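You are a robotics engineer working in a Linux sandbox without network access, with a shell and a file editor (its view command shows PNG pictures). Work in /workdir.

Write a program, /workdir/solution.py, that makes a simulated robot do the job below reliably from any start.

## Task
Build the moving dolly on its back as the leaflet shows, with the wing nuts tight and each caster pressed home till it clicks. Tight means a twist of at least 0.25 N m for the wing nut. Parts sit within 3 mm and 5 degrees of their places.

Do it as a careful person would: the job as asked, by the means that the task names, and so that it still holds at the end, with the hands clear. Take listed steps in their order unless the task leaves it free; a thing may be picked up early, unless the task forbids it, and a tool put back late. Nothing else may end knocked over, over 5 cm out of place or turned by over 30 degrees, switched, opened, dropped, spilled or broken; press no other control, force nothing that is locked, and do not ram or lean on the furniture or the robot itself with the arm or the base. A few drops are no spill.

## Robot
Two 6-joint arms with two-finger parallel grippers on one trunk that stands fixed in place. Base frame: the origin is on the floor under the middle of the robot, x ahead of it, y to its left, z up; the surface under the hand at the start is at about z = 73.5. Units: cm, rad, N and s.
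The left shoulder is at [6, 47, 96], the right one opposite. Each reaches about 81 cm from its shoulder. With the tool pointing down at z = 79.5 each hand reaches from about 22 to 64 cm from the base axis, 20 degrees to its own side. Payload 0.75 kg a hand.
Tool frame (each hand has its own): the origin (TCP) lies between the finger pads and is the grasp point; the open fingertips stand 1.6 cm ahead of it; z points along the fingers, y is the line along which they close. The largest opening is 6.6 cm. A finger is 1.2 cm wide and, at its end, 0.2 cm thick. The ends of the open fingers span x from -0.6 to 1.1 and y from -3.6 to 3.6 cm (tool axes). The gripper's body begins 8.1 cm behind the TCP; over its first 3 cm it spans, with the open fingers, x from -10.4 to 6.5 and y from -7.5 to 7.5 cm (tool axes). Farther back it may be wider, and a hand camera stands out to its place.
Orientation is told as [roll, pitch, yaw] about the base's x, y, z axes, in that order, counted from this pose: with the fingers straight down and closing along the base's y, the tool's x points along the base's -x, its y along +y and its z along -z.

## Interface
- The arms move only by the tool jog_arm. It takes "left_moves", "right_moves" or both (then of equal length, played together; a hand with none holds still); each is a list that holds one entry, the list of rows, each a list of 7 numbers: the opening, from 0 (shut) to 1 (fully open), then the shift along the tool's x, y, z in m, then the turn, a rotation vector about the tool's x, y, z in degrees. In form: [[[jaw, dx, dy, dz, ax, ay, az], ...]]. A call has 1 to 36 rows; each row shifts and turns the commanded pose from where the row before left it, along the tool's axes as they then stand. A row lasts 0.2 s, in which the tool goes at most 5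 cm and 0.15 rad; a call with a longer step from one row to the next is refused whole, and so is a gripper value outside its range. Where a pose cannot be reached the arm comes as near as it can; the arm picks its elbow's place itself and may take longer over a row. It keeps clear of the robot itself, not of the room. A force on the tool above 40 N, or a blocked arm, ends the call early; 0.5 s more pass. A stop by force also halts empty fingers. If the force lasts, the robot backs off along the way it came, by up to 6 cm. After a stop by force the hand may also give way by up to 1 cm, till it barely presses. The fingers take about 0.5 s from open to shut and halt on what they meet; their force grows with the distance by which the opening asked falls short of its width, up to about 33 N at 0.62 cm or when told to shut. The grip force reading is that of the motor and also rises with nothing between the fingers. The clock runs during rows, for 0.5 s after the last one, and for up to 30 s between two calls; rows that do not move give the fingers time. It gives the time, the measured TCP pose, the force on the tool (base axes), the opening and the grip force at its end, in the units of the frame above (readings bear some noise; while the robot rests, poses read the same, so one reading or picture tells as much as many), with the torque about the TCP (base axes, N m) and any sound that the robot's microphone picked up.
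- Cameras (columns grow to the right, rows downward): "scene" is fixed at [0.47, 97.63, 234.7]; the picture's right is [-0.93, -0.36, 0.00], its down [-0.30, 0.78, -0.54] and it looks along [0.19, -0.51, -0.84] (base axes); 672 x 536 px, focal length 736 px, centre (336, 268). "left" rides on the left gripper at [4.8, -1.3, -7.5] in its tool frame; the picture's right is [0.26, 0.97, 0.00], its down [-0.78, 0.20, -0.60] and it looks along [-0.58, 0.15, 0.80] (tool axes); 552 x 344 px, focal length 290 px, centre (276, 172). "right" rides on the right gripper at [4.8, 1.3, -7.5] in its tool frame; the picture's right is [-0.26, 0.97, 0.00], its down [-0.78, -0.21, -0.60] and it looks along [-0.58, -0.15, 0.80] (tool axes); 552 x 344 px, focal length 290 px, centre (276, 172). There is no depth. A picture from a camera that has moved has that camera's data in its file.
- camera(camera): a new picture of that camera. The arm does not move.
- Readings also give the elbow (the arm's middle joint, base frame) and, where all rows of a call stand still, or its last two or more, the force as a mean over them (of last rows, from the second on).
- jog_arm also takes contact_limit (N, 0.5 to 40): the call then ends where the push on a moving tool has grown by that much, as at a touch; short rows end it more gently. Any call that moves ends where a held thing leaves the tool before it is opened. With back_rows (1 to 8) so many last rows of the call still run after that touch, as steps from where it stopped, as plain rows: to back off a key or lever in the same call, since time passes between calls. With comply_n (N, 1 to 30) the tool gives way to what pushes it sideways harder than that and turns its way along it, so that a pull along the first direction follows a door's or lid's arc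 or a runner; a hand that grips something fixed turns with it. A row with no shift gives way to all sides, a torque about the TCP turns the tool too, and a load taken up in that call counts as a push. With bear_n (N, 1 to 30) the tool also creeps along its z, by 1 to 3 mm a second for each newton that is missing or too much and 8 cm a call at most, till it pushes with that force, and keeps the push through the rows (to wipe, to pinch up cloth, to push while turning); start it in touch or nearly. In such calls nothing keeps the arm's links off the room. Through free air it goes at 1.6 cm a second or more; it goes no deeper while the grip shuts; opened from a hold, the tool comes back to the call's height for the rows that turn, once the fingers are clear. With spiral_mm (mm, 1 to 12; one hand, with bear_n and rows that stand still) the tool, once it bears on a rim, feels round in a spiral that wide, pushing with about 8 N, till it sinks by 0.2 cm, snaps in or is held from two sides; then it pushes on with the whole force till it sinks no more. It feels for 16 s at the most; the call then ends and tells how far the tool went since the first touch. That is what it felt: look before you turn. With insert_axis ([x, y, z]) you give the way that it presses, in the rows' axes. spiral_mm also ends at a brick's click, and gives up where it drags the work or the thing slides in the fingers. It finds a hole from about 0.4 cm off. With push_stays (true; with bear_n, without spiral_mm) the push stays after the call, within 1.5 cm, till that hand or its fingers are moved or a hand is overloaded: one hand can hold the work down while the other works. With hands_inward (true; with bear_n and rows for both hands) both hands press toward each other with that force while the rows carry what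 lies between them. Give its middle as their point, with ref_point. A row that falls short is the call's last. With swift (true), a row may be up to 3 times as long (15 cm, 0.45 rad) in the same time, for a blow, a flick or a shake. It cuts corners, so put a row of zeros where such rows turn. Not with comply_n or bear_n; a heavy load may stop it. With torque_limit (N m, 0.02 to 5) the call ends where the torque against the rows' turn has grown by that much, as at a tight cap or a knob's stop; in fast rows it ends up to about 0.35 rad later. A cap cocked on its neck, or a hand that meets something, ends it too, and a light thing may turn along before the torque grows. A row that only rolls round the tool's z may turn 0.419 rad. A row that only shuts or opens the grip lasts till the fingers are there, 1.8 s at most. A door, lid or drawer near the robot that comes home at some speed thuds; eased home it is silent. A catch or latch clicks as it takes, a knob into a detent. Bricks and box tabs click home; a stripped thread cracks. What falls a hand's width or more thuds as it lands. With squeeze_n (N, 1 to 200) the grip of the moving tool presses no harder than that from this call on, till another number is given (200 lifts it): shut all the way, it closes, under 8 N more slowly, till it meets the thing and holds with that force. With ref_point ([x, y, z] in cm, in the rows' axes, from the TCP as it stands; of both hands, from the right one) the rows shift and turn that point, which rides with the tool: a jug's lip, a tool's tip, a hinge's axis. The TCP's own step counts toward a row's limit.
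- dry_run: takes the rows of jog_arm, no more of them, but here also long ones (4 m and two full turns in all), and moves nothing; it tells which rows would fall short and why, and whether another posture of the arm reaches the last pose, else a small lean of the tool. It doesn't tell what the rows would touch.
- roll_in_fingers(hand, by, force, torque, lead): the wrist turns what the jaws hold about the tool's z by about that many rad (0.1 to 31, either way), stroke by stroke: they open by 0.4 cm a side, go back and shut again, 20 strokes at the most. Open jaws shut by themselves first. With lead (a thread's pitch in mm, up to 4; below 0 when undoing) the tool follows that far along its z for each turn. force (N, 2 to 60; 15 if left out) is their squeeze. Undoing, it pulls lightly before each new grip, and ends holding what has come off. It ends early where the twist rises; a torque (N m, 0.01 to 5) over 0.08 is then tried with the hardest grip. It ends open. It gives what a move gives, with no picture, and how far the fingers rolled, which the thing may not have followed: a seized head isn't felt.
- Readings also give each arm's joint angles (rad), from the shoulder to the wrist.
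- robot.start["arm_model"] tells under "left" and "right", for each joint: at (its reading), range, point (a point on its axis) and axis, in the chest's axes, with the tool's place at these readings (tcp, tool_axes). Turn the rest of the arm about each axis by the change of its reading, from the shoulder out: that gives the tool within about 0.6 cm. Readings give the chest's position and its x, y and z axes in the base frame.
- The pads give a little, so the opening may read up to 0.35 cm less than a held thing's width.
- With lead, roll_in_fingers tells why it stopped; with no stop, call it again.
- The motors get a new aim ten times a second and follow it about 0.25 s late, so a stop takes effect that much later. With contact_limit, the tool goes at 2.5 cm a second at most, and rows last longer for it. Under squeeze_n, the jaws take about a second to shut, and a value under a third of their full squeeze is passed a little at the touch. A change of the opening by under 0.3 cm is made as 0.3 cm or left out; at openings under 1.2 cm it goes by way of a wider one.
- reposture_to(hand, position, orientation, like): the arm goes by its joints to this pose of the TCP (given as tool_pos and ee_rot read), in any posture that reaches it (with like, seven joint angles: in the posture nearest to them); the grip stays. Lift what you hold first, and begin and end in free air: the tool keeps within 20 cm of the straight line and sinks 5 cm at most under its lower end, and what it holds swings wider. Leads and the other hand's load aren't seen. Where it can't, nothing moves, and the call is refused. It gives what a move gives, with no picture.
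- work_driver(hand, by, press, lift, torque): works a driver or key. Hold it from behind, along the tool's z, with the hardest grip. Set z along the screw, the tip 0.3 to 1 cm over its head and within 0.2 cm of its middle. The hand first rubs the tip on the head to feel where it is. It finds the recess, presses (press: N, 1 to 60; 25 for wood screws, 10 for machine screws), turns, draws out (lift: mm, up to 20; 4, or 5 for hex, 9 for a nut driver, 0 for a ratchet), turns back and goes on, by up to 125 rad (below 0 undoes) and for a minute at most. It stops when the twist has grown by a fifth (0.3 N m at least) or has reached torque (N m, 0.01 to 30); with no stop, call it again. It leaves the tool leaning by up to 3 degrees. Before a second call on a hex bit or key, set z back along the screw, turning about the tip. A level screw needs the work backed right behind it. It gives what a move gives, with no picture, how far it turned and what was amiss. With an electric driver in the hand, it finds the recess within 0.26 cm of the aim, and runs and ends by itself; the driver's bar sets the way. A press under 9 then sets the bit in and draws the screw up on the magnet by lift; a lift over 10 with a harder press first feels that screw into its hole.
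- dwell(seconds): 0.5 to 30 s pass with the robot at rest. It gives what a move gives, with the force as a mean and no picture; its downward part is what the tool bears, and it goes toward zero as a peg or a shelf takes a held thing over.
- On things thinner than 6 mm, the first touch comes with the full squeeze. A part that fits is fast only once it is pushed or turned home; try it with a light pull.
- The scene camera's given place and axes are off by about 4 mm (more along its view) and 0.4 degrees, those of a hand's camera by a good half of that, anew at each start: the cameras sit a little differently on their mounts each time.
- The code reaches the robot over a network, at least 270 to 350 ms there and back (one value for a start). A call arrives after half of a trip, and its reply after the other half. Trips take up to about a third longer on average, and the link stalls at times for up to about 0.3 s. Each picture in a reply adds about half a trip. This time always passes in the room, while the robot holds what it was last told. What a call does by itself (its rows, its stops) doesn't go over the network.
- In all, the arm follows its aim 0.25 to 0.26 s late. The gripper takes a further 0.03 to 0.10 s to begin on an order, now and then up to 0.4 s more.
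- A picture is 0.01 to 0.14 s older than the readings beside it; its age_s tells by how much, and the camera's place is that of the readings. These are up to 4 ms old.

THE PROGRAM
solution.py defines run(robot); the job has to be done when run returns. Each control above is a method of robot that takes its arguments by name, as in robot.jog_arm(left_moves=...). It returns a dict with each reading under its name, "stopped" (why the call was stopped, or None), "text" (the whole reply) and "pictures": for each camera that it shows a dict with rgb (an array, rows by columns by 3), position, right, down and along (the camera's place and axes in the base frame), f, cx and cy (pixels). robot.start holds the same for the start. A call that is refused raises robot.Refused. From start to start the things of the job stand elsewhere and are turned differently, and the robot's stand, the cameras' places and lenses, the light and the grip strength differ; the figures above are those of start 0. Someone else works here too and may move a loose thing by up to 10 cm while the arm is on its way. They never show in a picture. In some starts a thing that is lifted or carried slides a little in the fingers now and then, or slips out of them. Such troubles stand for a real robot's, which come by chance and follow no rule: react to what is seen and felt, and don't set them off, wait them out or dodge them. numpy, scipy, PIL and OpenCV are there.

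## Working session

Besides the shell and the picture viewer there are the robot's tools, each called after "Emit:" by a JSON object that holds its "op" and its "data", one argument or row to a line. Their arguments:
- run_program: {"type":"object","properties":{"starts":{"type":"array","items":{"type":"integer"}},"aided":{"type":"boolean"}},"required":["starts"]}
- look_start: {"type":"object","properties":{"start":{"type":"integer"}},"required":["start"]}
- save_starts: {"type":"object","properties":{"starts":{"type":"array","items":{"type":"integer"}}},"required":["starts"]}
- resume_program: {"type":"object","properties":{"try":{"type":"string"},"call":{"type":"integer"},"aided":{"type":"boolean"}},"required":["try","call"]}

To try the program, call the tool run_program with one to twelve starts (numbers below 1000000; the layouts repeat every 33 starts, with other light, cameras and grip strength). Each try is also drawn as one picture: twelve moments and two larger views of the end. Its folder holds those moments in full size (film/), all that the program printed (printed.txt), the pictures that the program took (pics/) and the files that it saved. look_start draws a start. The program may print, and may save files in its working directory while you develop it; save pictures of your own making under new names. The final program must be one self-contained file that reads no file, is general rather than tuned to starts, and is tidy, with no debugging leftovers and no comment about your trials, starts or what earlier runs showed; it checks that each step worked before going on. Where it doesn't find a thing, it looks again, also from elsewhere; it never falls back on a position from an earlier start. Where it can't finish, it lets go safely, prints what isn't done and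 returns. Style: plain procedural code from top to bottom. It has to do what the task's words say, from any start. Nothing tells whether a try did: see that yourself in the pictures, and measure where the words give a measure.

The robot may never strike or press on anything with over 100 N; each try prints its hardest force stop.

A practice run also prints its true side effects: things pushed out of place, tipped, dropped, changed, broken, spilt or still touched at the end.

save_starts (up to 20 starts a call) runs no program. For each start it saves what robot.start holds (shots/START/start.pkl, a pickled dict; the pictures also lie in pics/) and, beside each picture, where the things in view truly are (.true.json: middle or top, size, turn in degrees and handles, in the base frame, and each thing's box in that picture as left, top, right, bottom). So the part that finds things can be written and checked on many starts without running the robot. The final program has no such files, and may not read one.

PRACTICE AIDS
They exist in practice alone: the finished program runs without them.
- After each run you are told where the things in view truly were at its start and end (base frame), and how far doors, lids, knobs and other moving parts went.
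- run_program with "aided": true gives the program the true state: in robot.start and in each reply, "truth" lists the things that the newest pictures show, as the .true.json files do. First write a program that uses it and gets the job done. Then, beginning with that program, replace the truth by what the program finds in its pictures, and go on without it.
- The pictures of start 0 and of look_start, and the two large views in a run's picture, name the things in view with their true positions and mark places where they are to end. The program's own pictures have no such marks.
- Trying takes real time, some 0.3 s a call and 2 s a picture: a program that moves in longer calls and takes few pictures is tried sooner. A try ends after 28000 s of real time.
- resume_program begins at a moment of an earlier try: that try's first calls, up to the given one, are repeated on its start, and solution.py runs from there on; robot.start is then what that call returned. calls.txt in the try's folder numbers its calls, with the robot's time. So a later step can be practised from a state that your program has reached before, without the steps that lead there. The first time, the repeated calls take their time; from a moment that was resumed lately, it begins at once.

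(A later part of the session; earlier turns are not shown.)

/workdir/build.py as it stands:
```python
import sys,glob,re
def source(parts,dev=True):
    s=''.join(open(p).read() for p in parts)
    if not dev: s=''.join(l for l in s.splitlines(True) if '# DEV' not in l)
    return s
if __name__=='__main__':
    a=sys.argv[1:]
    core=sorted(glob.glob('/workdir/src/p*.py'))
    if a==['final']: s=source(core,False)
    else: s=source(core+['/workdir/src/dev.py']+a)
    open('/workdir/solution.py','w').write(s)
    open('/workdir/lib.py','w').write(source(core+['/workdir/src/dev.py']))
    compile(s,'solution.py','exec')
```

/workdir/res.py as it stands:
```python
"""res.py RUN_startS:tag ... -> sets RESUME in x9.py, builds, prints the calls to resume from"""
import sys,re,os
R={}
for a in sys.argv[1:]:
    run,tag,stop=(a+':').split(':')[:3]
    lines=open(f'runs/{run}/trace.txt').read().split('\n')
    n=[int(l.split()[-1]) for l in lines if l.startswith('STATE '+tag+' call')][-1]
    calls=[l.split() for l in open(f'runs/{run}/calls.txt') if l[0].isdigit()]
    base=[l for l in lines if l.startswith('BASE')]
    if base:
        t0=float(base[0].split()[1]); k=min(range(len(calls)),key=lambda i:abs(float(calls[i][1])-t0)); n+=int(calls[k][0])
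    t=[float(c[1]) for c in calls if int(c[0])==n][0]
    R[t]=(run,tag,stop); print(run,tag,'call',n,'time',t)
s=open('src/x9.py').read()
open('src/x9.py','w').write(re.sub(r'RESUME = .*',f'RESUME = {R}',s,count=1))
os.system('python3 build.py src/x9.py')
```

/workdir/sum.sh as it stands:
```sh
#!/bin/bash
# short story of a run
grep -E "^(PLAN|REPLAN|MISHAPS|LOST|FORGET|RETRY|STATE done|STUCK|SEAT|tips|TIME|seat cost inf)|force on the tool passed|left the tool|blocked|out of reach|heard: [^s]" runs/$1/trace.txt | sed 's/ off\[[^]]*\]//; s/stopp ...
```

```bash
cd /workdir; for r in 030_start43 030_start51 030_start53; do echo == $r; n=$(grep -n "^RETRY" runs/$r/trace.txt | head -1 | cut -d: -f1); sed -n "$((n-26)),$((n+1))p" runs/$r/trace.txt | cut -c1-190; done
```

```text
== 030_start43
slid 1 [-0.02, -0.01, 0.02, -0.0, 0.01, -0.0]
view 184 assembly deck 0.92/40 rail 0.83/129 rail 0.00/0 spine 0.91/70 ring 0.98/43
deck moved [0.064, -0.01, 0.065, 0.0, -0.002, 0.003]
   r1262 [33.06 -14.24 83.11] off[-0.14 0.12 0.01] w5.50/3 F[1 1 4] Mz-0.01 [1.1 1.2] 
view 185 grip ring 0.97/58
slid 1 [0.0, 0.0, 0.0, -0.0, 0.0, -0.0]
view 186 assembly deck 0.92/31 rail 0.84/109 rail 0.00/0 spine 0.90/69 ring 0.95/20
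deck moved [0.007, -0.002, 0.082, -0.0, -0.001, 0.001]
   r1263 [33.27 -14.48 82.19] off[-0.02 -0.02 0.00] w5.50/3 F[-1 -2 2] Mz0.02 [1.0 0.2] 
nudged [-0.03 -0.2  -0.22]
   r1265 [33.36 -14.36 82.02] off[0.12 -0.09 -0.03] w5.50/3 F[-4 -6 0] Mz-0.01 [1.0 -1.0] 
nudged [ 0.06 -0.08 -0.09]
   r1266 [33.29 -14.32 82.06] off[0.01 -0.02 0.05] w5.50/3 F[-4 -6 0] Mz-0.03 [1.0 -1.0] 
nudged [-0.01 -0.04  0.05]
   r1267 [33.33 -14.27 81.36] off[-0.04 -0.05 0.00] w5.50/3 F[-4 -5 1] Mz-0.06 [0.8 -1.1] 
nudged [ 0.03 -0.    0.05]
lower [-0.006, 0.036, 1.047, -0.014, -0.014, -0.003] -1.6
   r1268 [33.35 -14.21 80.99] off[-0.05 -0.06 0.00] w5.53/4 F[-3 -5 2] Mz0.03 [1.0 -1.0] 
lower [-0.064, 0.052, 0.678, -0.014, -0.014, -0.001] -0.6
   r1270 [33.36 -14.18 80.59] off[-0.17 -0.20 0.07] w5.55/5 F[-5 -6 8] Mz-0.02 [1.4 0.4] 
lower [-0.093, 0.064, 0.28, -0.016, -0.016, -0.003] 5.0
view 187 grip ring 0.87/45
slid 7 [0.04, 0.01, -0.06, -0.0, 0.15, 0.0]
view 188 assembly deck 0.41/5 rail 0.87/90 rail 0.00/0 spine 0.93/69 ring 0.00/0
deck moved [-0.044, -0.005, 0.093, 0.001, 0.001, 0.001]
down [-0.028, 0.047, 0.423, -0.144, -0.092, -0.007] 0.91
RETRY
   r1272 [33.35 -14.17 80.58] off[0.00 0.00 0.00] w5.55/5 F[-1 -2 -2] Mz-0.01 [0.1 -0.6] 
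== 030_start51
view 173 grip ring 0.81/51
slid 7 [-0.01, 0.0, -0.02, 0.0, 0.01, -0.0]
view 174 assembly deck 0.00/0 rail 0.97/32 rail 0.00/0 spine 0.00/0
deck moved [0.035, 0.092, 0.031, -0.0, -0.0, 0.001]
   r1301 [55.00 -10.41 82.26] off[-0.01 -0.01 -0.00] w5.28/4 F[-14 -10 1] Mz0.01 [1.1 0.0] 
nudged [ 0.08 -0.13  0.01]
   r1302 [55.06 -10.32 82.17] off[0.14 -0.04 0.20] w5.28/4 F[-1 -0 2] Mz-0.01 [1.0 1.0] 
nudged [ 0.15 -0.04  0.21]
   r1303 [54.98 -10.32 81.88] off[0.06 -0.01 0.06] w5.28/3 F[-10 -8 0] Mz-0.03 [1.0 -0.2] 
nudged [ 0.06 -0.04  0.03]
   r1304 [54.94 -10.26 81.78] off[0.01 0.01 0.00] w5.28/4 F[-14 -10 0] Mz0.02 [1.0 -0.3] 
nudged [0.02 0.01 0.01]
   r1306 [54.91 -10.26 81.21] off[-0.03 -0.02 0.04] w5.28/3 F[-10 -7 1] Mz-0.03 [1.0 -0.0] 
nudged [-0.02 -0.    0.05]
lower [-0.008, -0.005, 1.054, -0.027, -0.008, 0.003] -1.3
   r1307 [54.94 -10.25 80.88] off[-0.01 -0.00 0.04] w5.34/5 F[-9 -7 1] Mz-0.03 [1.0 -0.1] 
lower [-0.021, 0.033, 0.725, -0.025, -0.008, 0.003] -1.3
   r1308 [55.02 -10.19 80.59] off[-0.13 -0.10 0.12] w5.34/6 F[-4 -3 6] Mz0.02 [1.4 1.4] 
lower [-0.061, 0.129, 0.437, -0.022, -0.007, 0.005] 3.7
   r1310 [55.09 -10.13 80.40] off[-0.05 -0.04 0.37] w5.32/5 F[-3 -3 7] Mz0.01 [1.4 1.4] 
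lower [-0.105, 0.215, 0.249, -0.018, -0.006, 0.003] 4.1
view 175 grip ring 0.88/42
slid 7 [0.17, 0.01, -0.15, -0.01, 0.14, 0.0]
view 176 assembly deck 1.00/1 rail 0.63/51 rail 0.00/0 spine 0.00/0
deck moved [0.051, -0.045, 0.029, 0.0, -0.0, 0.006]
down [-0.039, 0.014, 0.401, -0.152, -0.03, -0.003] 0.84
RETRY
   r1312 [55.06 -10.13 80.38] off[-0.02 -0.02 0.10] w5.30/4 F[-8 -6 -2] Mz0.00 [0.2 -0.9] 
== 030_start53
deck moved [-0.018, -0.032, 0.034, -0.0, -0.0, -0.003]
   r1281 [53.99 -15.35 83.31] off[-0.01 -0.01 0.06] w5.22/4 F[-2 -1 2] Mz0.06 [1.0 0.7] 
view 171 grip ring 0.83/53
slid 1 [-0.02, -0.01, 0.0, -0.0, 0.01, 0.0]
view 172 assembly deck 0.00/0 rail 1.00/38 rail 0.00/0 spine 0.00/0
deck moved [0.021, -0.015, 0.026, -0.0, -0.0, 0.0]
   r1283 [54.16 -15.22 82.61] off[0.04 0.03 -0.00] w5.22/5 F[-10 -6 0] Mz0.03 [1.0 -0.6] 
nudged [ 0.04  0.03 -0.  ]
   r1284 [54.22 -15.18 82.49] off[0.12 0.08 0.26] w5.22/5 F[3 2 2] Mz0.00 [0.9 1.1] 
nudged [0.11 0.07 0.18]
   r1285 [54.09 -15.27 82.14] off[0.00 -0.00 0.00] w5.22/5 F[4 2 1] Mz0.05 [0.7 1.1] 
nudged [-0.02 -0.02 -0.07]
   r1287 [54.17 -15.23 81.56] off[-0.01 -0.01 0.04] w5.22/4 F[-9 -6 1] Mz0.04 [1.0 -0.9] 
nudged [0.05 0.01 0.05]
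lower [-0.009, 0.061, 1.049, -0.016, -0.011, 0.005] -1.8
   r1288 [54.28 -15.17 81.43] off[0.04 0.02 0.17] w5.22/5 F[-2 -0 2] Mz0.03 [1.0 0.7] 
lower [-0.064, 0.183, 0.919, -0.012, -0.008, 0.006] -0.8
   r1289 [54.31 -15.12 81.11] off[-0.01 -0.00 0.05] w5.28/7 F[-2 -2 2] Mz-0.02 [1.1 0.8] 
lower [-0.112, 0.218, 0.599, -0.012, -0.008, 0.006] -0.2
   r1290 [54.33 -15.11 80.72] off[0.10 0.04 0.39] w5.38/6 F[0 -0 4] Mz-0.01 [1.2 1.2] 
lower [-0.126, 0.247, 0.208, -0.007, -0.007, 0.004] 1.8
view 173 grip ring 0.87/43
slid 7 [0.11, 0.06, -0.23, 0.03, 0.15, -0.01]
view 174 assembly deck 0.00/0 rail 0.71/52 rail 0.00/0 spine 0.00/0
deck moved [0.014, -0.04, 0.067, 0.0, -0.0, 0.003]
down [-0.023, -0.004, 0.409, -0.121, -0.108, 0.001] 0.87
RETRY
   r1292 [54.29 -15.14 80.69] off[0.00 0.00 0.00] w5.36/5 F[-5 -3 -1] Mz-0.01 [0.4 -0.7] 
```

```bash
cd /workdir; sed -n 845,885p runs/030_start51/trace.txt | cut -c1-220; echo; n=$(grep -n "^RETRY" runs/030_start58/trace.txt | head -1 | cut -d: -f1); sed -n "$((n-26)),$((n+1))p" runs/030_start58/trace.txt | cut -c1-190
```

```text
view 129 assembly deck 0.63/28 rail 0.00/0 rail 0.89/253 spine 1.00/12
deck moved [-0.025, 0.107, 0.063, 0.002, -0.001, -0.013]
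   l862 [49.60 22.97 82.75] off[-0.07 0.04 0.02] w1.43/33 F[-5 3 1] Mz0.01 [0.9 -0.8] 
view 130 grip nut 0.76/56
slid 17 [-0.0, 0.0, 0.0, 0.0, -0.0, 0.0]
view 131 assembly deck 0.43/16 rail 0.00/0 rail 0.84/174 spine 1.00/16
deck moved [-0.024, 0.001, 0.061, 0.002, -0.0, 0.001]
   l865 [49.49 22.84 82.03] off[0.02 -0.01 0.07] w1.43/33 F[1 -0 3] Mz-0.05 [1.0 1.1] 
nudged [-0.01 -0.07  0.09]
   l866 [49.46 22.85 81.55] off[-0.04 -0.08 -0.00] w1.43/33 F[-1 1 1] Mz-0.01 [0.7 0.1] 
nudged [-0.05 -0.05 -0.09]
   l867 [49.50 22.90 81.52] off[-0.02 0.01 -0.00] w1.43/33 F[-1 -0 1] Mz0.02 [0.6 0.2] 
nudged [-0.01 -0.   -0.02]
   l869 [49.52 22.89 81.27] off[0.04 -0.02 0.24] w1.37/33 F[-1 1 -0] Mz-0.03 [0.4 0.1] stopped in row 5 (left hand): the force on the tool passed its limit at 40 N (the readings are from after the 
nudged [ 0.01 -0.02  0.18]
lower [0.016, 0.008, 0.677, 0.011, -0.004, 0.003] -3.4
   l870 [49.52 22.89 81.27] off[0.00 0.00 0.00] w1.37/33 F[-5 2 -0] Mz0.03 [0.6 -0.7] 
lower [0.016, 0.008, 0.677, 0.011, -0.004, 0.003] -3.0
   l872 [49.52 22.89 81.27] off[-0.07 0.04 -0.00] w1.37/33 F[0 0 4] Mz0.03 [1.1 1.1] 
lower [0.016, 0.008, 0.677, 0.011, -0.004, 0.005] 1.0
   l873 [49.53 22.89 81.26] off[-0.13 0.07 0.05] w1.37/33 F[-6 4 5] Mz0.02 [1.3 0.5] 
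lower [0.015, 0.018, 0.667, 0.011, -0.004, 0.005] 2.1
   l875 [49.55 22.88 81.25] off[-0.13 0.07 0.23] w1.37/33 F[-3 1 12] Mz0.05 [1.8 1.7] 
   l878 [49.51 22.90 81.17] off[-0.03 0.02 0.21] w1.37/33 F[-1 0 12] Mz0.11 [1.8 1.9] 
started [0.078, 0.023, 0.575, 0.009, 0.015, 2.56] 9.6
   l880 [49.48 22.90 81.20] off[0.00 0.00 0.00] w1.37/33 F[-5 2 -2] Mz-0.01 [-0.1 -1.2] 
   l881 [49.47 22.90 81.22] off[0.01 -0.00 -0.16] w1.37/33 F[1 -0 -9] Mz-0.02 [-1.4 -1.5] 
pull 0.02 [-1.37 -1.54]
   l882 [49.47 22.89 81.21] off[0.01 0.02 0.00] w1.37/33 F[-0 0 -2] Mz0.06 [-0.4 -1.0] 
STATE nut6 in call 398
   l883 [49.48 22.89 81.22] off[0.00 -0.00 0.00] w5.81/0 F[-2 1 0] Mz-0.05 [0.6 -0.1] 
view 132 assembly deck 0.78/23 rail 0.00/0 rail 0.89/166 spine 0.92/119
deck moved [-0.049, 0.047, -0.017, 0.004, 0.004, -0.003]
view 133 nut nut 0.64/96
nut [-0.022, 0.038, 0.03, -0.0, 0.0, 0.042] height 0.65
   l886 [49.49 22.74 81.20] off[0.03 -0.02 0.00] w5.81/0 F[4 -2 0] Mz-0.02 [0.2 1.0] 
   l890 [49.41 22.81 81.07] off[-0.01 -0.01 -0.00] w2.74/1 F[-1 1 -1] Mz0.00 [0.1 -0.4] 
stroke 0 height 0.53 False
   l892 [49.41 22.92 81.08] off[-0.00 0.00 -0.00] w2.72/0 F[-3 1 -1] Mz0.02 [0.4 -0.4] 
   l893 [49.43 22.92 81.10] off[-0.00 0.00 -0.00] w5.81/0 F[-1 1 0] Mz-0.04 [0.5 0.1] 
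   l896 [49.43 22.78 81.21] off[0.00 0.00 0.00] w5.81/0 F[2 -1 -0] Mz-0.03 [0.4 0.8] 

view 151 grip nut 0.84/61
slid 1 [-0.0, 0.0, 0.01, -0.0, -0.0, -0.0]
view 152 assembly deck 0.95/7 rail 0.00/0 rail 0.91/156 spine 0.15/2
deck moved [-0.056, -0.057, 0.011, -0.0, -0.0, -0.003]
   l1106 [36.11 21.47 82.55] off[0.04 -0.10 0.23] w1.49/33 F[1 -2 2] Mz0.06 [0.7 1.0] 
view 153 grip nut 0.86/61
slid 1 [0.0, 0.0, -0.0, -0.0, -0.0, -0.0]
view 154 assembly deck 1.00/5 rail 0.00/0 rail 0.91/141 spine 0.00/2
deck moved [0.018, -0.044, 0.048, -0.0, -0.001, -0.001]
   l1108 [36.13 21.46 81.66] off[0.03 0.03 0.00] w1.49/33 F[-1 0 3] Mz0.01 [1.0 0.5] 
nudged [ 0.02  0.04 -0.04]
   l1109 [36.14 21.42 81.39] off[0.01 0.02 0.00] w1.49/33 F[-0 1 2] Mz0.04 [0.8 0.3] 
nudged [ 0.03 -0.   -0.01]
   l1111 [36.24 21.31 80.91] off[0.16 -0.14 0.16] w1.49/33 F[1 0 9] Mz0.04 [1.5 1.6] 
nudged [ 0.15 -0.12  0.07]
lower [-0.123, -0.148, 0.565, -0.004, 0.005, 0.006] 6.4
   l1115 [35.89 21.24 80.87] off[-0.15 -0.18 0.10] w1.49/33 F[-2 1 7] Mz0.11 [1.3 1.1] 
started [-0.008, 0.139, 0.518, 0.023, -0.015, 2.556] 4.4
   l1116 [35.89 21.24 80.87] off[0.00 -0.00 0.00] w1.49/33 F[-1 2 -0] Mz-0.04 [0.5 -0.3] 
   l1117 [35.89 21.25 81.03] off[-0.03 0.03 -0.11] w1.49/32 F[-0 0 -5] Mz0.01 [-0.9 -1.1] 
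pull 0.16 [-0.91 -1.07]
   l1118 [35.93 21.24 81.20] off[-0.04 0.04 -0.16] w1.49/33 F[-0 1 -5] Mz-0.01 [-1.0 -1.1] 
pull 0.33 [-0.97 -1.12]
   l1120 [36.01 21.13 81.58] off[-0.02 0.02 -0.04] w1.49/33 F[1 -1 -4] Mz-0.03 [-0.8 -0.7] 
pull 0.71 [-0.84 -0.7 ]
   l1121 [35.98 21.07 81.62] off[0.00 0.00 0.00] w1.49/33 F[1 -1 -1] Mz0.03 [-0.0 0.0] 
RETRY
   l1122 [35.99 21.07 81.63] off[0.00 0.00 0.00] w1.49/33 F[1 1 -1] Mz-0.02 [0.1 -0.2] 
```

```bash
cd /workdir; python3 res.py; tail -30 solution.py
```

```text
        kind = KIND_OF[t['name']]
        yaw = np.radians(t['yaw'])
        T = flat_at(*t['centre'][:2], yaw) @ shift(z={'spine': 0.8, 'ring': 0.7}.get(kind, 0))
        if kind == 'caster':
            T = shift(*t['centre']) @ rz(yaw) @ rx(np.radians(t['tilt'])) @ shift(-1.05, 0, -1.7)
        if not any(o['kind'] == kind and apart(o['T'], T) < 1 for o in out):
            out.append(new_thing(kind, T))
    return out


RESUME = {}
whole_run = run


def run(robot):
    try:
        if robot.start['time'] > 1:
            name, tag, LOG['stop'] = RESUME[min(RESUME, key=lambda t: abs(t - robot.start['time']))]
            resume(robot, name, tag)
            built = build()
            clear_away()
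            if built:
                look_over()
            report()
        else:
            whole_run(robot)
    except StopIteration:
        pass
    finally:
        trace_save()
```

Emit:
{"op": "run_program", "data": {
  "starts": [98,39,61,106,34,35,37,38],
  "aided": true
}}

```text
start 98: the program ran to its end; ended at 1901 s after 920 calls; force stops 0; side effects: none; picture: runs/031_start98/film.png
truly, at the start (base frame, cm): dolly deck middle [48.9, 8.1, 76.1], turned -90.0 degrees; dolly spine middle [29.6, 11.8, 74.3], turned -100.0 degrees; dolly rail middle [57.0, 35.4, 75.7], turned 91.0 degrees; dolly rail middle [48.7, 54.7, 75.7], turned 128.0 degrees; bumper ring middle [59.1, -41.8, 74.2], turned 3.0 degrees; bumper ring middle [35.9, -25.1, 74.2], turned -94.0 degrees; bumper ring middle [45.8, -23.1, 74.2], turned -145.0 degrees; bumper ring middle [67.9, -23.3, 74.2], turned 76.0 degrees; wing nut middle [30.9, -38.7, 74.7], turned 122.0 degrees; stem caster middle [43.4, -44.7, 75.1], turned -75.0 degrees; wing nut middle [57.1, -18.0, 74.7], turned -8.0 degrees; stem caster middle [45.1, -32.1, 78.6], turned 89.0 degrees; wing nut middle [30.0, -17.3, 74.7], turned 66.0 degrees; stem caster middle [51.7, -35.8, 78.6], turned 110.0 degrees; wing nut middle [60.8, -25.2, 74.7], turned 81.0 degrees; stem caster middle [65.4, -34.5, 75.2], turned 131.0 degrees
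truly, at the end (base frame, cm): dolly deck middle [47.0, 7.3, 76.1], turned -95.0 degrees; dolly spine middle [47.0, 7.3, 76.1], turned 85.0 degrees; dolly rail middle [48.5, 23.8, 77.5], turned 85.0 degrees; dolly rail middle [45.5, -9.2, 77.5], turned -95.0 degrees; bumper ring middle [35.3, -8.3, 78.8], turned 85.0 degrees; bumper ring middle [58.7, 22.9, 78.8], turned 43.0 degrees; bumper ring middle [55.7, -10.0, 78.8], turned -60.0 degrees; bumper ring middle [38.2, 24.7, 78.8], turned -179.0 degrees; wing nut middle [41.4, -8.8, 79.3], turned 99.0 degrees; stem caster middle [58.3, 23.8, 81.4], turned 116.0 degrees; wing nut middle [52.6, 23.5, 79.3], turned 46.0 degrees; stem caster middle [55.7, -11.1, 81.4], turned -95.0 degrees; wing nut middle [49.8, -9.6, 79.3], turned 98.0 degrees; stem caster middle [35.6, -7.5, 81.4], turned 70.0 degrees; wing nut middle [44.3, 24.2, 79.3], turned -163.0 degrees; stem caster middle [39.1, 24.1, 81.4], turned -34.0 degrees
The dolly is built.

start 39: the program ran to its end; ended at 1811 s after 856 calls; force stops 0; side effects: none; picture: runs/031_start39/film.png
truly, at the start (base frame, cm): dolly deck middle [42.9, 10.5, 76.1], turned -81.0 degrees; dolly spine middle [22.5, 11.0, 74.3], turned -93.0 degrees; dolly rail middle [40.1, 39.0, 75.7], turned -87.0 degrees; dolly rail middle [50.3, 53.3, 75.7], turned -68.0 degrees; bumper ring middle [27.6, -23.0, 74.2], turned -109.0 degrees; bumper ring middle [37.0, -21.5, 74.2], turned -96.0 degrees; bumper ring middle [59.8, -22.8, 74.2], turned 178.0 degrees; bumper ring middle [45.2, -16.1, 74.2], turned 0.0 degrees; stem caster middle [28.5, -37.1, 75.2], turned 70.0 degrees; wing nut middle [34.9, -14.0, 74.7], turned 155.0 degrees; stem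 caster middle [57.0, -41.6, 75.1], turned 83.0 degrees; wing nut middle [67.2, -33.1, 74.7], turned -105.0 degrees; stem caster middle [42.7, -43.0, 75.1], turned -17.0 degrees; wing nut middle [55.3, -16.1, 74.7], turned -59.0 degrees; stem caster middle [51.0, -30.6, 78.6], turned 90.0 degrees; caster stand middle [39.9, -31.7, 75.2], turned -90.0 degrees
truly, at the end (base frame, cm): dolly deck middle [41.1, 9.0, 76.1], turned -86.0 degrees; dolly spine middle [41.1, 9.0, 76.1], turned -86.0 degrees; dolly rail middle [39.8, 25.6, 77.5], turned 94.0 degrees; dolly rail middle [42.3, -7.5, 77.5], turned 94.0 degrees; bumper ring middle [52.6, -6.7, 78.8], turned 14.0 degrees; bumper ring middle [50.0, 26.4, 78.8], turned -2.0 degrees; bumper ring middle [29.5, 24.8, 78.8], turned -77.0 degrees; bumper ring middle [32.0, -8.2, 78.8], turned -42.0 degrees; wing nut middle [44.1, 25.8, 79.3], turned 11.0 degrees; stem caster middle [30.3, 24.2, 81.4], turned -40.0 degrees; wing nut middle [46.5, -7.3, 79.3], turned -82.0 degrees; stem caster middle [49.5, 27.2, 81.4], turned 125.0 degrees; wing nut middle [35.7, 25.2, 79.3], turned 13.0 degrees; stem caster middle [31.6, -9.2, 81.4], turned -113.0 degrees; wing nut middle [38.1, -7.9, 79.3], turned -79.0 degrees; stem caster middle [51.7, -6.4, 81.4], turned 155.0 degrees
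The dolly is built.

start 61: the program ran to its end; ended at 1885 s after 900 calls; force stops 0; side effects: none; picture: runs/031_start61/film.png
truly, at the start (base frame, cm): dolly deck middle [43.9, 15.4, 76.1], turned -96.0 degrees; dolly spine middle [25.9, 18.5, 74.3], turned -90.0 degrees; dolly rail middle [42.1, 40.1, 75.7], turned -92.0 degrees; dolly rail middle [53.1, 59.0, 75.7], turned -52.0 degrees; bumper ring middle [24.3, -10.1, 74.2], turned -57.0 degrees; bumper ring middle [37.8, -19.9, 74.2], turned -93.0 degrees; bumper ring middle [45.6, -20.1, 74.2], turned -87.0 degrees; bumper ring middle [54.5, -17.9, 74.2], turned -93.0 degrees; wing nut middle [63.5, -22.8, 74.7], turned 44.0 degrees; stem caster middle [31.4, -27.0, 78.6], turned 90.0 degrees; wing nut middle [47.0, -37.0, 74.7], turned -21.0 degrees; stem caster middle [56.0, -39.5, 75.1], turned -96.0 degrees; wing nut middle [34.8, -37.5, 74.7], turned 165.0 degrees; stem caster middle [42.4, -11.5, 75.1], turned -53.0 degrees; wing nut middle [70.2, -22.3, 74.7], turned -153.0 degrees; stem caster middle [64.8, -13.4, 75.1], turned 56.0 degrees
truly, at the end (base frame, cm): dolly deck middle [42.2, 15.2, 76.1], turned -101.0 degrees; dolly spine middle [42.2, 15.2, 76.1], turned -101.0 degrees; dolly rail middle [45.3, 31.5, 77.5], turned -101.0 degrees; dolly rail middle [39.1, -1.1, 77.5], turned 79.0 degrees; bumper ring middle [49.3, -3.0, 78.8], turned 118.0 degrees; bumper ring middle [55.5, 29.6, 78.8], turned -101.0 degrees; bumper ring middle [28.9, 0.7, 78.8], turned -159.0 degrees; bumper ring middle [35.3, 33.5, 78.8], turned -9.0 degrees; wing nut middle [49.4, 30.8, 79.3], turned 32.0 degrees; stem caster middle [49.3, -4.0, 81.4], turned -83.0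 degrees; wing nut middle [43.3, -1.9, 79.3], turned 109.0 degrees; stem caster middle [28.0, 0.4, 81.4], turned -161.0 degrees; wing nut middle [35.0, -0.3, 79.3], turned -33.0 degrees; stem caster middle [56.4, 29.6, 81.4], turned 5.0 degrees; wing nut middle [41.2, 32.3, 79.3], turned -165.0 degrees; stem caster middle [36.0, 32.9, 81.4], turned -41.0 degrees
The dolly is built.

start 106: the program ran to its end; ended at 1766 s after 819 calls; force stops 0; side effects: none; picture: runs/031_start106/film.png
truly, at the start (base frame, cm): dolly deck middle [39.8, 0.9, 76.1], turned -92.0 degrees; dolly spine middle [18.8, 6.7, 74.3], turned -88.0 degrees; dolly rail middle [37.0, 25.0, 75.7], turned -90.0 degrees; dolly rail middle [44.6, 44.7, 75.7], turned -126.0 degrees; bumper ring middle [26.4, -25.4, 74.2], turned -100.0 degrees; bumper ring middle [27.5, -34.0, 74.2], turned -78.0 degrees; bumper ring middle [49.3, -33.4, 74.2], turned 107.0 degrees; bumper ring middle [70.8, -30.2, 74.2], turned 96.0 degrees; wing nut middle [41.2, -24.2, 74.7], turned -84.0 degrees; stem caster middle [40.4, -49.8, 75.1], turned 98.0 degrees; wing nut middle [59.0, -37.4, 74.7], turned -86.0 degrees; stem caster middle [29.1, -55.4, 75.1], turned -11.0 degrees; wing nut middle [63.0, -21.4, 74.7], turned 170.0 degrees; stem caster middle [42.5, -41.4, 78.6], turned 90.0 degrees; wing nut middle [46.7, -25.4, 74.7], turned -66.0 degrees; stem caster middle [47.7, -51.0, 75.2], turned -96.0 degrees
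truly, at the end (base frame, cm): dolly deck middle [39.6, 1.1, 76.1], turned -91.0 degrees; dolly spine middle [39.7, 1.0, 76.1], turned -92.0 degrees; dolly rail middle [40.1, 17.7, 77.5], turned 88.0 degrees; dolly rail middle [39.2, -15.5, 77.5], turned -91.0 degrees; bumper ring middle [28.9, -15.2, 78.8], turned -133.0 degrees; bumper ring middle [50.4, 17.3, 78.8], turned -35.0 degrees; bumper ring middle [49.5, -15.7, 78.8], turned 12.0 degrees; bumper ring middle [29.7, 18.1, 78.8], turned 151.0 degrees; wing nut middle [44.2, 17.6, 79.3], turned -170.0 degrees; stem caster middle [49.7, 18.1, 81.4], turned 134.0 degrees; wing nut middle [43.4, -15.6, 79.3], turned 118.0 degrees; stem caster middle [28.8, 18.0, 81.4], turned -180.0 degrees; wing nut middle [35.8, 17.8, 79.3], turned -175.0 degrees; stem caster middle [48.8, -16.5, 81.4], turned -136.0 degrees; wing nut middle [35.0, -15.4, 79.3], turned -76.0 degrees; stem caster middle [28.0, -15.6, 81.4], turned -165.0 degrees
The dolly is built.

start 34: the program ran to its end; ended at 1692 s after 848 calls; force stops 0; side effects: none; picture: runs/031_start34/film.png
truly, at the start (base frame, cm): dolly deck middle [41.1, 2.8, 76.1], turned -91.0 degrees; dolly spine middle [22.8, 4.5, 74.3], turned -91.0 degrees; dolly rail middle [38.1, 32.4, 75.7], turned -110.0 degrees; dolly rail middle [35.2, 51.4, 75.7], turned -122.0 degrees; bumper ring middle [35.9, -29.9, 74.2], turned -78.0 degrees; bumper ring middle [45.1, -29.0, 74.2], turned -79.0 degrees; bumper ring middle [66.5, -23.1, 74.2], turned -119.0 degrees; wing nut middle [34.4, -19.4, 74.7], turned 180.0 degrees; stem caster middle [29.2, -49.5, 75.1], turned -101.0 degrees; wing nut middle [54.3, -26.4, 74.7], turned 17.0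 degrees; stem caster middle [29.8, -42.8, 75.2], turned 119.0 degrees; wing nut middle [40.3, -21.8, 74.7], turned -90.0 degrees; stem caster middle [53.3, -50.2, 75.1], turned -48.0 degrees; wing nut middle [46.7, -21.1, 74.7], turned -135.0 degrees; stem caster middle [68.9, -34.8, 75.1], turned -97.0 degrees; caster stand middle [42.5, -38.0, 75.2], turned -90.0 degrees
truly, at the end (base frame, cm): dolly deck middle [41.0, 2.8, 76.1], turned -91.0 degrees; dolly spine middle [41.0, 2.8, 76.1], turned 89.0 degrees; dolly rail middle [40.6, -13.8, 77.5], turned -91.0 degrees; dolly rail middle [41.2, 19.4, 77.5], turned -91.0 degrees; bumper ring middle [51.6, 19.2, 78.8], turned 85.0 degrees; bumper ring middle [30.3, -13.7, 78.8], turned -100.0 degrees; bumper ring middle [50.9, -14.0, 78.8], turned 42.0 degrees; bumper ring middle [30.9, 19.6, 78.8], turned -111.0 degrees; wing nut middle [37.1, 19.5, 79.3], turned -179.0 degrees; stem caster middle [50.9, 19.9, 81.4], turned 133.0 degrees; wing nut middle [44.9, -13.9, 79.3], turned 101.0 degrees; stem caster middle [31.9, 19.4, 81.4], turned -16.0 degrees; wing nut middle [36.5, -13.7, 79.3], turned -78.0 degrees; stem caster middle [50.0, -14.5, 81.4], turned -151.0 degrees; wing nut middle [45.5, 19.3, 79.3], turned 7.0 degrees; stem caster middle [29.5, -14.1, 81.4], turned -150.0 degrees
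The dolly is built.

start 35: the program ran to its end; ended at 1929 s after 919 calls; force stops 0; side effects: none; picture: runs/031_start35/film.png
truly, at the start (base frame, cm): dolly deck middle [43.2, -0.1, 76.1], turned -90.0 degrees; dolly spine middle [21.7, -9.6, 74.3], turned -90.0 degrees; dolly rail middle [36.6, 23.7, 75.7], turned -88.0 degrees; dolly rail middle [49.2, 42.4, 75.7], turned -109.0 degrees; bumper ring middle [24.3, -34.5, 74.2], turned -107.0 degrees; bumper ring middle [38.1, -33.4, 74.2], turned -97.0 degrees; bumper ring middle [51.2, -34.3, 74.2], turned 86.0 degrees; bumper ring middle [65.3, -26.0, 74.2], turned 87.0 degrees; wing nut middle [32.0, -23.5, 74.7], turned 37.0 degrees; stem caster middle [24.6, -50.1, 75.1], turned -13.0 degrees; wing nut middle [39.5, -24.0, 74.7], turned -96.0 degrees; stem caster middle [52.6, -50.5, 75.2], turned -169.0 degrees; wing nut middle [46.0, -24.5, 74.7], turned -89.0 degrees; stem caster middle [67.9, -35.7, 75.1], turned -158.0 degrees; wing nut middle [57.4, -27.1, 74.7], turned 41.0 degrees; stem caster middle [40.5, -53.2, 75.1], turned 94.0 degrees
truly, at the end (base frame, cm): dolly deck middle [43.2, -0.2, 76.1], turned -91.0 degrees; dolly spine middle [43.2, -0.2, 76.1], turned -91.0 degrees; dolly rail middle [43.3, 16.4, 77.5], turned 89.0 degrees; dolly rail middle [42.9, -16.7, 77.5], turned -91.0 degrees; bumper ring middle [53.6, 16.1, 78.8], turned 52.0 degrees; bumper ring middle [32.7, -16.5, 78.8], turned -80.0 degrees; bumper ring middle [53.2, -17.1, 78.8], turned -165.0 degrees; bumper ring middle [32.9, 16.6, 78.8], turned 77.0 degrees; wing nut middle [39.1, 16.5, 79.3], turned 5.0 degrees; stem caster middle [52.9, 16.9, 81.4], turned 134.0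 degrees; wing nut middle [38.8, -16.7, 79.3], turned -59.0 degrees; stem caster middle [33.7, 15.9, 81.4], turned -43.0 degrees; wing nut middle [47.2, -16.8, 79.3], turned -46.0 degrees; stem caster middle [52.3, -17.4, 81.4], turned -153.0 degrees; wing nut middle [47.5, 16.4, 79.3], turned -6.0 degrees; stem caster middle [31.7, -17.0, 81.4], turned -150.0 degrees
The dolly is built.

start 37: the program ran to its end; ended at 1795 s after 839 calls; force stops 0; side effects: none; picture: runs/031_start37/film.png
truly, at the start (base frame, cm): dolly deck middle [41.6, 9.7, 76.1], turned -91.0 degrees; dolly spine middle [23.3, 9.2, 74.3], turned -92.0 degrees; dolly rail middle [41.7, 36.9, 75.7], turned -87.0 degrees; dolly rail middle [47.4, 45.5, 75.7], turned -95.0 degrees; bumper ring middle [28.7, -24.4, 74.2], turned -109.0 degrees; bumper ring middle [37.4, -43.5, 74.2], turned -81.0 degrees; bumper ring middle [45.1, -20.2, 74.2], turned -13.0 degrees; bumper ring middle [54.1, -19.9, 74.2], turned 105.0 degrees; wing nut middle [25.1, -15.3, 74.7], turned -94.0 degrees; stem caster middle [25.7, -34.6, 75.1], turned -9.0 degrees; wing nut middle [33.4, -15.1, 74.7], turned 18.0 degrees; stem caster middle [36.8, -27.4, 75.1], turned -122.0 degrees; wing nut middle [64.7, -29.0, 74.7], turned -147.0 degrees; stem caster middle [61.4, -40.4, 75.1], turned 0.0 degrees; wing nut middle [48.3, -42.3, 74.7], turned 38.0 degrees; stem caster middle [53.6, -32.0, 78.6], turned 90.0 degrees
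truly, at the end (base frame, cm): dolly deck middle [41.3, 9.6, 76.1], turned -91.0 degrees; dolly spine middle [41.3, 9.6, 76.1], turned -91.0 degrees; dolly rail middle [40.8, -7.0, 77.5], turned 88.0 degrees; dolly rail middle [41.6, 26.1, 77.5], turned -91.0 degrees; bumper ring middle [31.3, 26.4, 78.8], turned 26.0 degrees; bumper ring middle [52.0, 25.8, 78.8], turned 95.0 degrees; bumper ring middle [51.1, -7.4, 78.8], turned -142.0 degrees; bumper ring middle [30.5, -6.6, 78.8], turned -158.0 degrees; wing nut middle [37.5, 26.3, 79.3], turned 160.0 degrees; stem caster middle [32.1, 25.7, 81.4], turned -44.0 degrees; wing nut middle [36.7, -6.9, 79.3], turned 110.0 degrees; stem caster middle [29.8, -7.3, 81.4], turned -136.0 degrees; wing nut middle [45.9, 26.1, 79.3], turned -158.0 degrees; stem caster middle [51.1, 26.4, 81.4], turned 148.0 degrees; wing nut middle [45.1, -7.1, 79.3], turned 98.0 degrees; stem caster middle [50.1, -7.4, 81.4], turned -180.0 degrees
The dolly is built.

start 38: the program ran to its end; ended at 1848 s after 915 calls; force stops 0; side effects: none; picture: runs/031_start38/film.png
truly, at the start (base frame, cm): dolly deck middle [43.9, 2.6, 76.1], turned -89.0 degrees; dolly spine middle [23.5, 4.0, 74.3], turned -86.0 degrees; dolly rail middle [41.5, 29.9, 75.7], turned -88.0 degrees; dolly rail middle [34.2, 41.7, 75.7], turned -70.0 degrees; bumper ring middle [24.5, -23.0, 74.2], turned 26.0 degrees; bumper ring middle [56.5, -48.6, 74.2], turned 48.0 degrees; bumper ring middle [34.4, -28.9, 74.2], turned 158.0 degrees; bumper ring middle [63.8, -20.3, 74.2], turned -111.0 degrees; wing nut middle [53.0, -27.9, 74.7], turned 122.0 degrees; stem caster middle [25.6, -48.6, 75.1], turned 30.0 degrees;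 wing nut middle [40.8, -21.6, 74.7], turned -101.0 degrees; stem caster middle [42.4, -50.1, 75.1], turned 91.0 degrees; wing nut middle [47.1, -22.5, 74.7], turned -113.0 degrees; stem caster middle [45.6, -43.2, 75.1], turned 64.0 degrees; wing nut middle [42.9, -31.2, 74.7], turned 6.0 degrees; stem caster middle [63.2, -36.1, 75.1], turned -38.0 degrees
truly, at the end (base frame, cm): dolly deck middle [43.8, 2.7, 76.1], turned -89.0 degrees; dolly spine middle [43.8, 2.7, 76.1], turned 91.0 degrees; dolly rail middle [44.1, -13.9, 77.5], turned -89.0 degrees; dolly rail middle [43.6, 19.3, 77.5], turned 91.0 degrees; bumper ring middle [53.8, 19.5, 78.8], turned 22.0 degrees; bumper ring middle [54.3, -13.7, 78.8], turned 144.0 degrees; bumper ring middle [33.8, -14.0, 78.8], turned 120.0 degrees; bumper ring middle [33.2, 19.2, 78.8], turned 15.0 degrees; wing nut middle [48.3, -13.8, 79.3], turned -94.0 degrees; stem caster middle [53.4, -13.8, 81.4], turned -179.0 degrees; wing nut middle [47.7, 19.4, 79.3], turned 25.0 degrees; stem caster middle [53.3, 20.3, 81.4], turned 121.0 degrees; wing nut middle [39.9, -14.0, 79.3], turned -82.0 degrees; stem caster middle [32.8, -14.3, 81.4], turned -165.0 degrees; wing nut middle [39.3, 19.2, 79.3], turned 6.0 degrees; stem caster middle [32.3, 19.3, 81.4], turned 167.0 degrees
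The dolly is built.
```

```bash
cd /workdir; for s in 98 39 61 106 34 35 37 38; do echo "== $s"; ./sum.sh 031_start$s | grep -vE "^(PLAN|done|TIME)" | cut -c1-120 | tr '\n' ';'; echo; done
```

```text
== 98
tips right 3.402373195640065 24.000000000000007;RETRY;FORGET nut [29.49 -2.18 73.51];MISHAPS 1;REPLAN;MISHAPS 1;
== 39
FORGET caster [ 42.87 -41.29 75.47];tips right 3.784626396330312 11.999999999999966;RETRY;
== 61
tips right 3.4441266533181913 36.0;FORGET nut [ 69.83 -22.2 73.51];MISHAPS 1;MISHAPS 1;tips right 0.594964956258233 11.999999999999966;
== 106
FORGET caster [ 42.34 -42.42 76.9 ];STUCK spine [18.56 6.77 74.31];tips left 1.1320359719517181 24.000000000000007;MISHAPS 1;FORGET nut [ 63.05 -21.45 73.51];MISHAPS 1;MISHAPS 1;FORGET caster [ 47.75 -49.97 78.45];
== 34
STUCK caster [ 30.99 -43.17 75.29];tips right 2.315245571559215 11.999999999999966;MISHAPS 1;MISHAPS 1;
== 35
 r242 [22.46 -11.77 78.87] w3.69/0 F[1 0 2] Mz0.10 [0.7 0.7] right hand out of reach, approached as far as the arm can: ;RETRY;FORGET rail [48.93 42.56 73.51];MISHAPS 1;MISHAPS 1;RETRY;seat cost inf;MISHAPS 1;
== 37
FORGET caster [ 38.98 -27.21 75.01];FORGET caster [ 53.77 -32.36 76.9 ];MISHAPS 1;seat cost inf;MISHAPS 1;REPLAN;MISHAPS 1;MISHAPS 1;
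== 38
LOST nut;MISHAPS 1;LOST nut;MISHAPS 2;LOST nut;MISHAPS 3;RETRY; r1359 [55.59 -14.51 79.48] w5.33/2 F[5 4 -0] Mz-0.03 [0.2 1.0] the held thing left the tool;REPLAN;MISHAPS 1;
```

View /workdir/runs/031_start98/film.png

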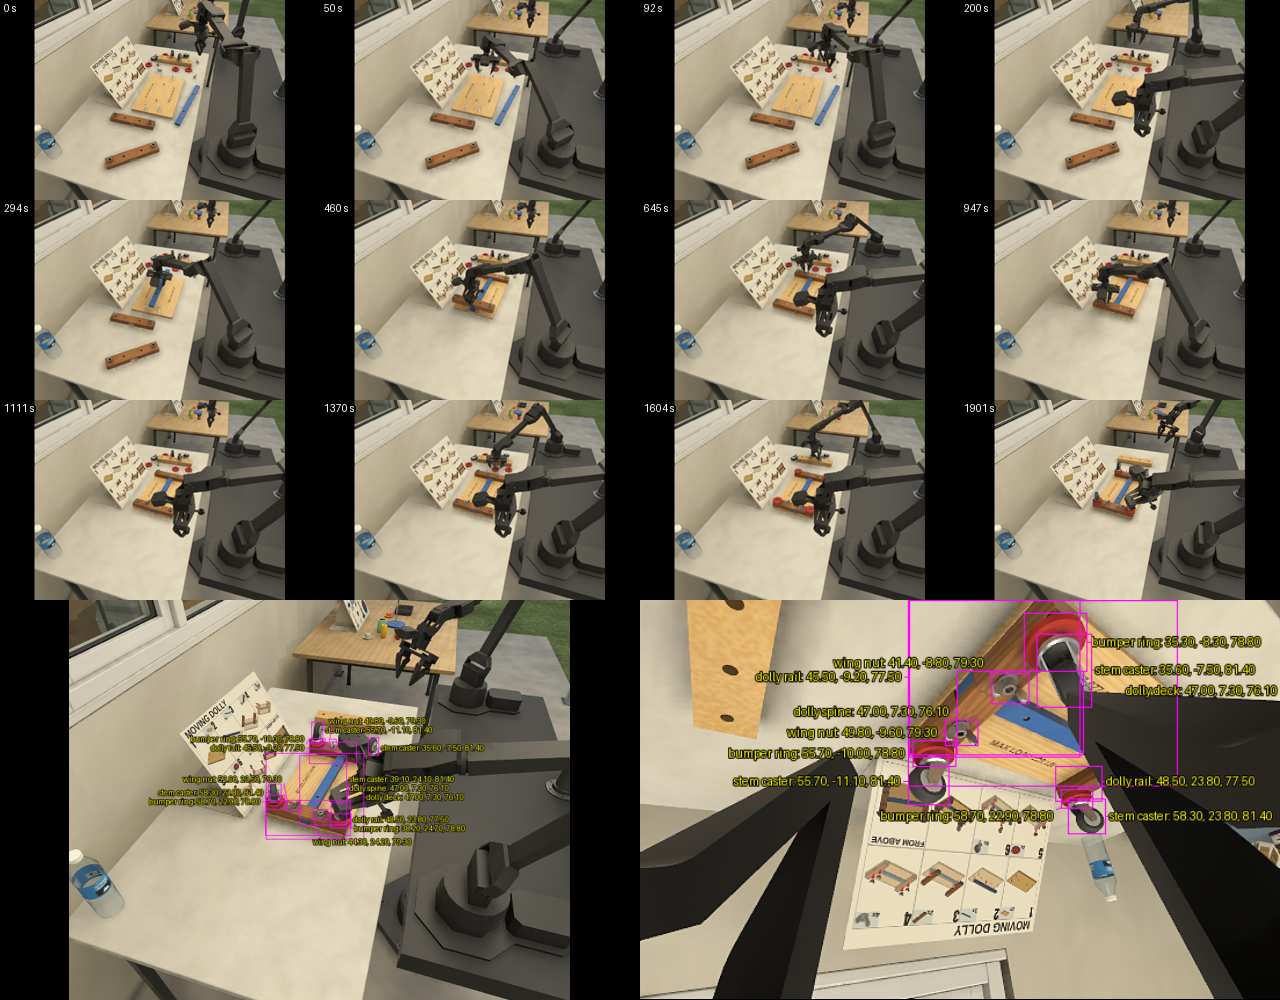

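```bash
cd /workdir; ./sum.sh 031_start38; grep -n "^LOST" runs/031_start38/trace.txt | cut -d: -f1 | while read n; do echo "--- $n"; sed -n "$((n-12)),$((n+2))p" runs/031_start38/trace.txt | cut -c1-170; done
```

```text
PLAN spine [24.11 3.72 74.38] left cost 6.0 width 3.0 roll 0.13 lean 0 own 0
done1 call 113
PLAN rail [42.38 29.73 73.51] left cost 7.0 width 4.6 lean 10 own 0 (array([35. , -2. , 75.32]), np.float64(0.0))
PLAN rail [35.05 -2.06 75.34] right cost 1.4 width 4.6 lean 0 own 0
done2 call 157
PLAN rail [35.21 41.36 73.52] left cost 1.6 width 4.6 lean 0 own 0
done3 call 181
PLAN nut [ 53.2 -28.53 73.51] right cost 0.7 width 1.6 lean 0 own 0
done4 call 278
PLAN nut [ 47.45 -23.13 73.51] right cost 0.4 width 1.6 lean 0 own 0
done5 call 367
PLAN nut [ 41.09 -22.05 73.5 ] right cost 6.1 width 1.6 lean 10 own 0 (array([36.03, 2.18, 75.28]), np.float64(0.0))
PLAN nut [35.97 2.15 75.27] left cost 0.3 width 1.6 lean 0 own 0
LOST nut
MISHAPS 1
PLAN nut [35.98 2.35 75.27] left cost 0.7 width 1.6 lean 0 own 0
LOST nut
MISHAPS 2
PLAN nut [36.25 2.48 75.27] left cost 0.7 width 1.6 lean 0 own 0
LOST nut
MISHAPS 3
PLAN nut [36. 2.68 75.28] left cost 0.9 width 1.6 lean 0 own 0
done6 call 507
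PLAN nut [ 42.99 -31.74 73.48] right cost 6.7 width 1.6 lean 0 own 0 (array([35. , -2. , 75.22]), np.float64(0.0))
PLAN nut [35.1 -2.12 75.2 ] left cost 0.9 width 1.6 lean 0 own 0
done7 call 613
PLAN ring [ 56.54 -49.29 74.23] right cost 0.9 width 5.6 lean 10 own 0
RETRY
 r1359 [55.59 -14.51 79.48] w5.33/2 F[5 4 -0] Mz-0.03 [0.2 1.0] the held thing left the tool
done8 call 658
PLAN ring [ 34.58 -29.32 74.21] right cost 0.7 width 5.6 lean 10 own 0
done9 call 681
PLAN ring [ 24.76 -23.36 74.2 ] right cost 7.0 width 5.6 lean 10 own 0 (array([35.92, 2.21, 76.01]), np.float64(0.0))
PLAN ring [35.96 2.38 76.13] left cost 0.6 width 5.6 lean 10 own 0
done10 call 724
PLAN ring [ 64.14 -20.94 74.18] right cost 8.2 width 5.6 lean 20 own 0 (array([24. , -2. , 74.2]), np.float64(0.0))
PLAN ring [24.15 -1.94 74.31] left cost 0.5 width 5.6 lean 10 own 0
done11 call 766
PLAN caster [ 23.85 -48.04 75.44] right cost 8.9 width 5.0 roll 0.13 lean 53 own 94
done12 call 795
PLAN caster [ 43.7 -43.83 75.45] right cost 10.0 width 5.0 roll 0.13 lean 47 own 94
done13 call 825
PLAN caster [ 40.72 -51.63 75.42] right cost 18.3 width 5.0 lean 6 own 94 (array([35. , -8. , 77.24]), np.float64(95.0))
PLAN caster [35.49 -7.97 77.25] left cost 5.2 width 5.0 lean 56 own 98
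REPLAN
MISHAPS 1
PLAN caster [35.38 -8.15 77.5 ] left cost 6.8 width 5.0 lean 48 own 100
done14 call 876
PLAN caster [ 63.69 -34.8 75.47] right cost 13.2 width 5.0 roll 0.13 lean 41 own 95
done15 call 910
TIME cpu 144 jog 1909 camera 144
--- 836
view 125 refit nut 0.79/107
moved [ 0.   -0.   -0.02  0.    0.   -0.02]
   l828 [36.13 2.02 80.25] off[0.10 -0.15 0.38] w3.06/0 F[0 -2 2] Mz0.02 [1.0 1.1] 
view 126 refit nut 0.71/105
moved [-0.01 -0.01  0.01  0.    0.   -0.  ]
   l830 [36.04 2.14 78.63] off[0.02 0.01 0.00] w3.06/0 F[-6 7 2] Mz0.01 [0.9 -1.1] 
nudged [ 0.01  0.02 -0.07]
   l832 [36.16 1.92 77.54] off[0.19 -0.28 0.36] w3.06/0 F[1 -2 3] Mz0.01 [1.0 1.1] 
nudged [ 0.13 -0.22  0.13]
   l833 [36.03 2.11 77.29] off[0.00 0.00 0.00] w3.06/0 F[3 -3 1] Mz0.04 [0.6 1.1] 
nudged [ 0.   -0.02 -0.11]
   l834 [35.98 2.26 77.20] off[0.00 0.00 0.00] w2.27/32 F[1 -3 3] Mz0.04 [1.1 1.3] 
LOST nut
   l836 [35.95 2.25 77.19] off[0.00 -0.01 0.01] w3.28/0 F[1 0 0] Mz-0.02 [0.4 0.4] 
   l837 [35.95 2.35 81.65] off[0.00 0.04 -0.03] w3.28/0 F[0 0 -4] Mz0.00 [-1.0 -1.1] 
--- 865
refit nut [36.02  2.31 75.28] by 0.05 share 1.00 match 0.79 seen 107 doubt 0.04 lean 0
view 128 take_in 
view 129 refit nut 0.79/108
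moved [ 0.    0.   -0.03  0.    0.   -0.  ]
   l860 [36.19 2.15 80.14] off[-0.09 -0.04 -0.00] w3.07/0 F[-4 4 2] Mz-0.02 [1.1 0.1] 
view 130 refit nut 0.73/105
moved [-0.    0.02 -0.01  0.    0.   -0.02]
   l862 [36.16 2.19 78.90] off[0.10 -0.14 0.24] w3.07/0 F[1 -1 2] Mz-0.01 [1.0 1.1] 
nudged [ 0.1  -0.15  0.25]
   l864 [36.01 2.40 77.32] off[0.02 -0.03 0.10] w3.07/0 F[1 -1 2] Mz0.04 [0.9 1.0] 
nudged [-0.05  0.06 -0.04]
   l865 [35.99 2.43 77.19] off[0.02 -0.03 0.06] w2.27/32 F[-4 6 4] Mz-0.02 [1.2 0.5] 
LOST nut
   l868 [36.03 2.39 77.19] off[0.05 -0.08 0.07] w3.28/0 F[4 -6 -0] Mz0.03 [0.1 1.0] 
   l869 [35.91 2.66 81.06] off[-0.03 0.18 -0.61] w3.28/0 F[0 0 -4] Mz0.00 [-1.0 -1.1] 
--- 890
refit leaflet [65.01 13.28 73.53] by 0.58 share 0.23 match 0.88 seen 23 doubt 0.57 lean 0
view 132 take_in 
view 133 refit nut 0.81/109
moved [ 0. -0. -0. -0.  0.  0.]
   l877 [36.02 2.24 79.99] off[0.13 -0.29 0.28] w3.07/0 F[-0 -0 2] Mz-0.01 [1.0 0.9] 
view 134 refit nut 0.71/104
moved [-0.02 -0.02 -0.02 -0.   -0.   -0.02]
   l880 [35.98 2.48 78.75] off[-0.10 -0.09 0.06] w3.07/0 F[2 -2 2] Mz-0.03 [1.0 1.1] 
nudged [-0.1  -0.07  0.04]
   l881 [36.03 2.49 77.27] off[-0.01 -0.09 0.06] w3.07/0 F[1 -2 2] Mz0.01 [0.9 1.1] 
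nudged [-0.05 -0.06 -0.14]
   l883 [36.06 2.56 77.19] off[0.00 0.00 0.00] w2.26/32 F[-2 1 4] Mz-0.02 [1.2 1.2] 
LOST nut
   l885 [36.09 2.56 77.19] off[0.00 -0.00 0.00] w3.26/0 F[1 -2 -0] Mz0.03 [0.2 0.3] 
   l887 [36.08 2.85 81.25] off[-0.12 0.18 -0.42] w3.26/0 F[2 -2 -4] Mz0.03 [-0.8 -0.6] 
```

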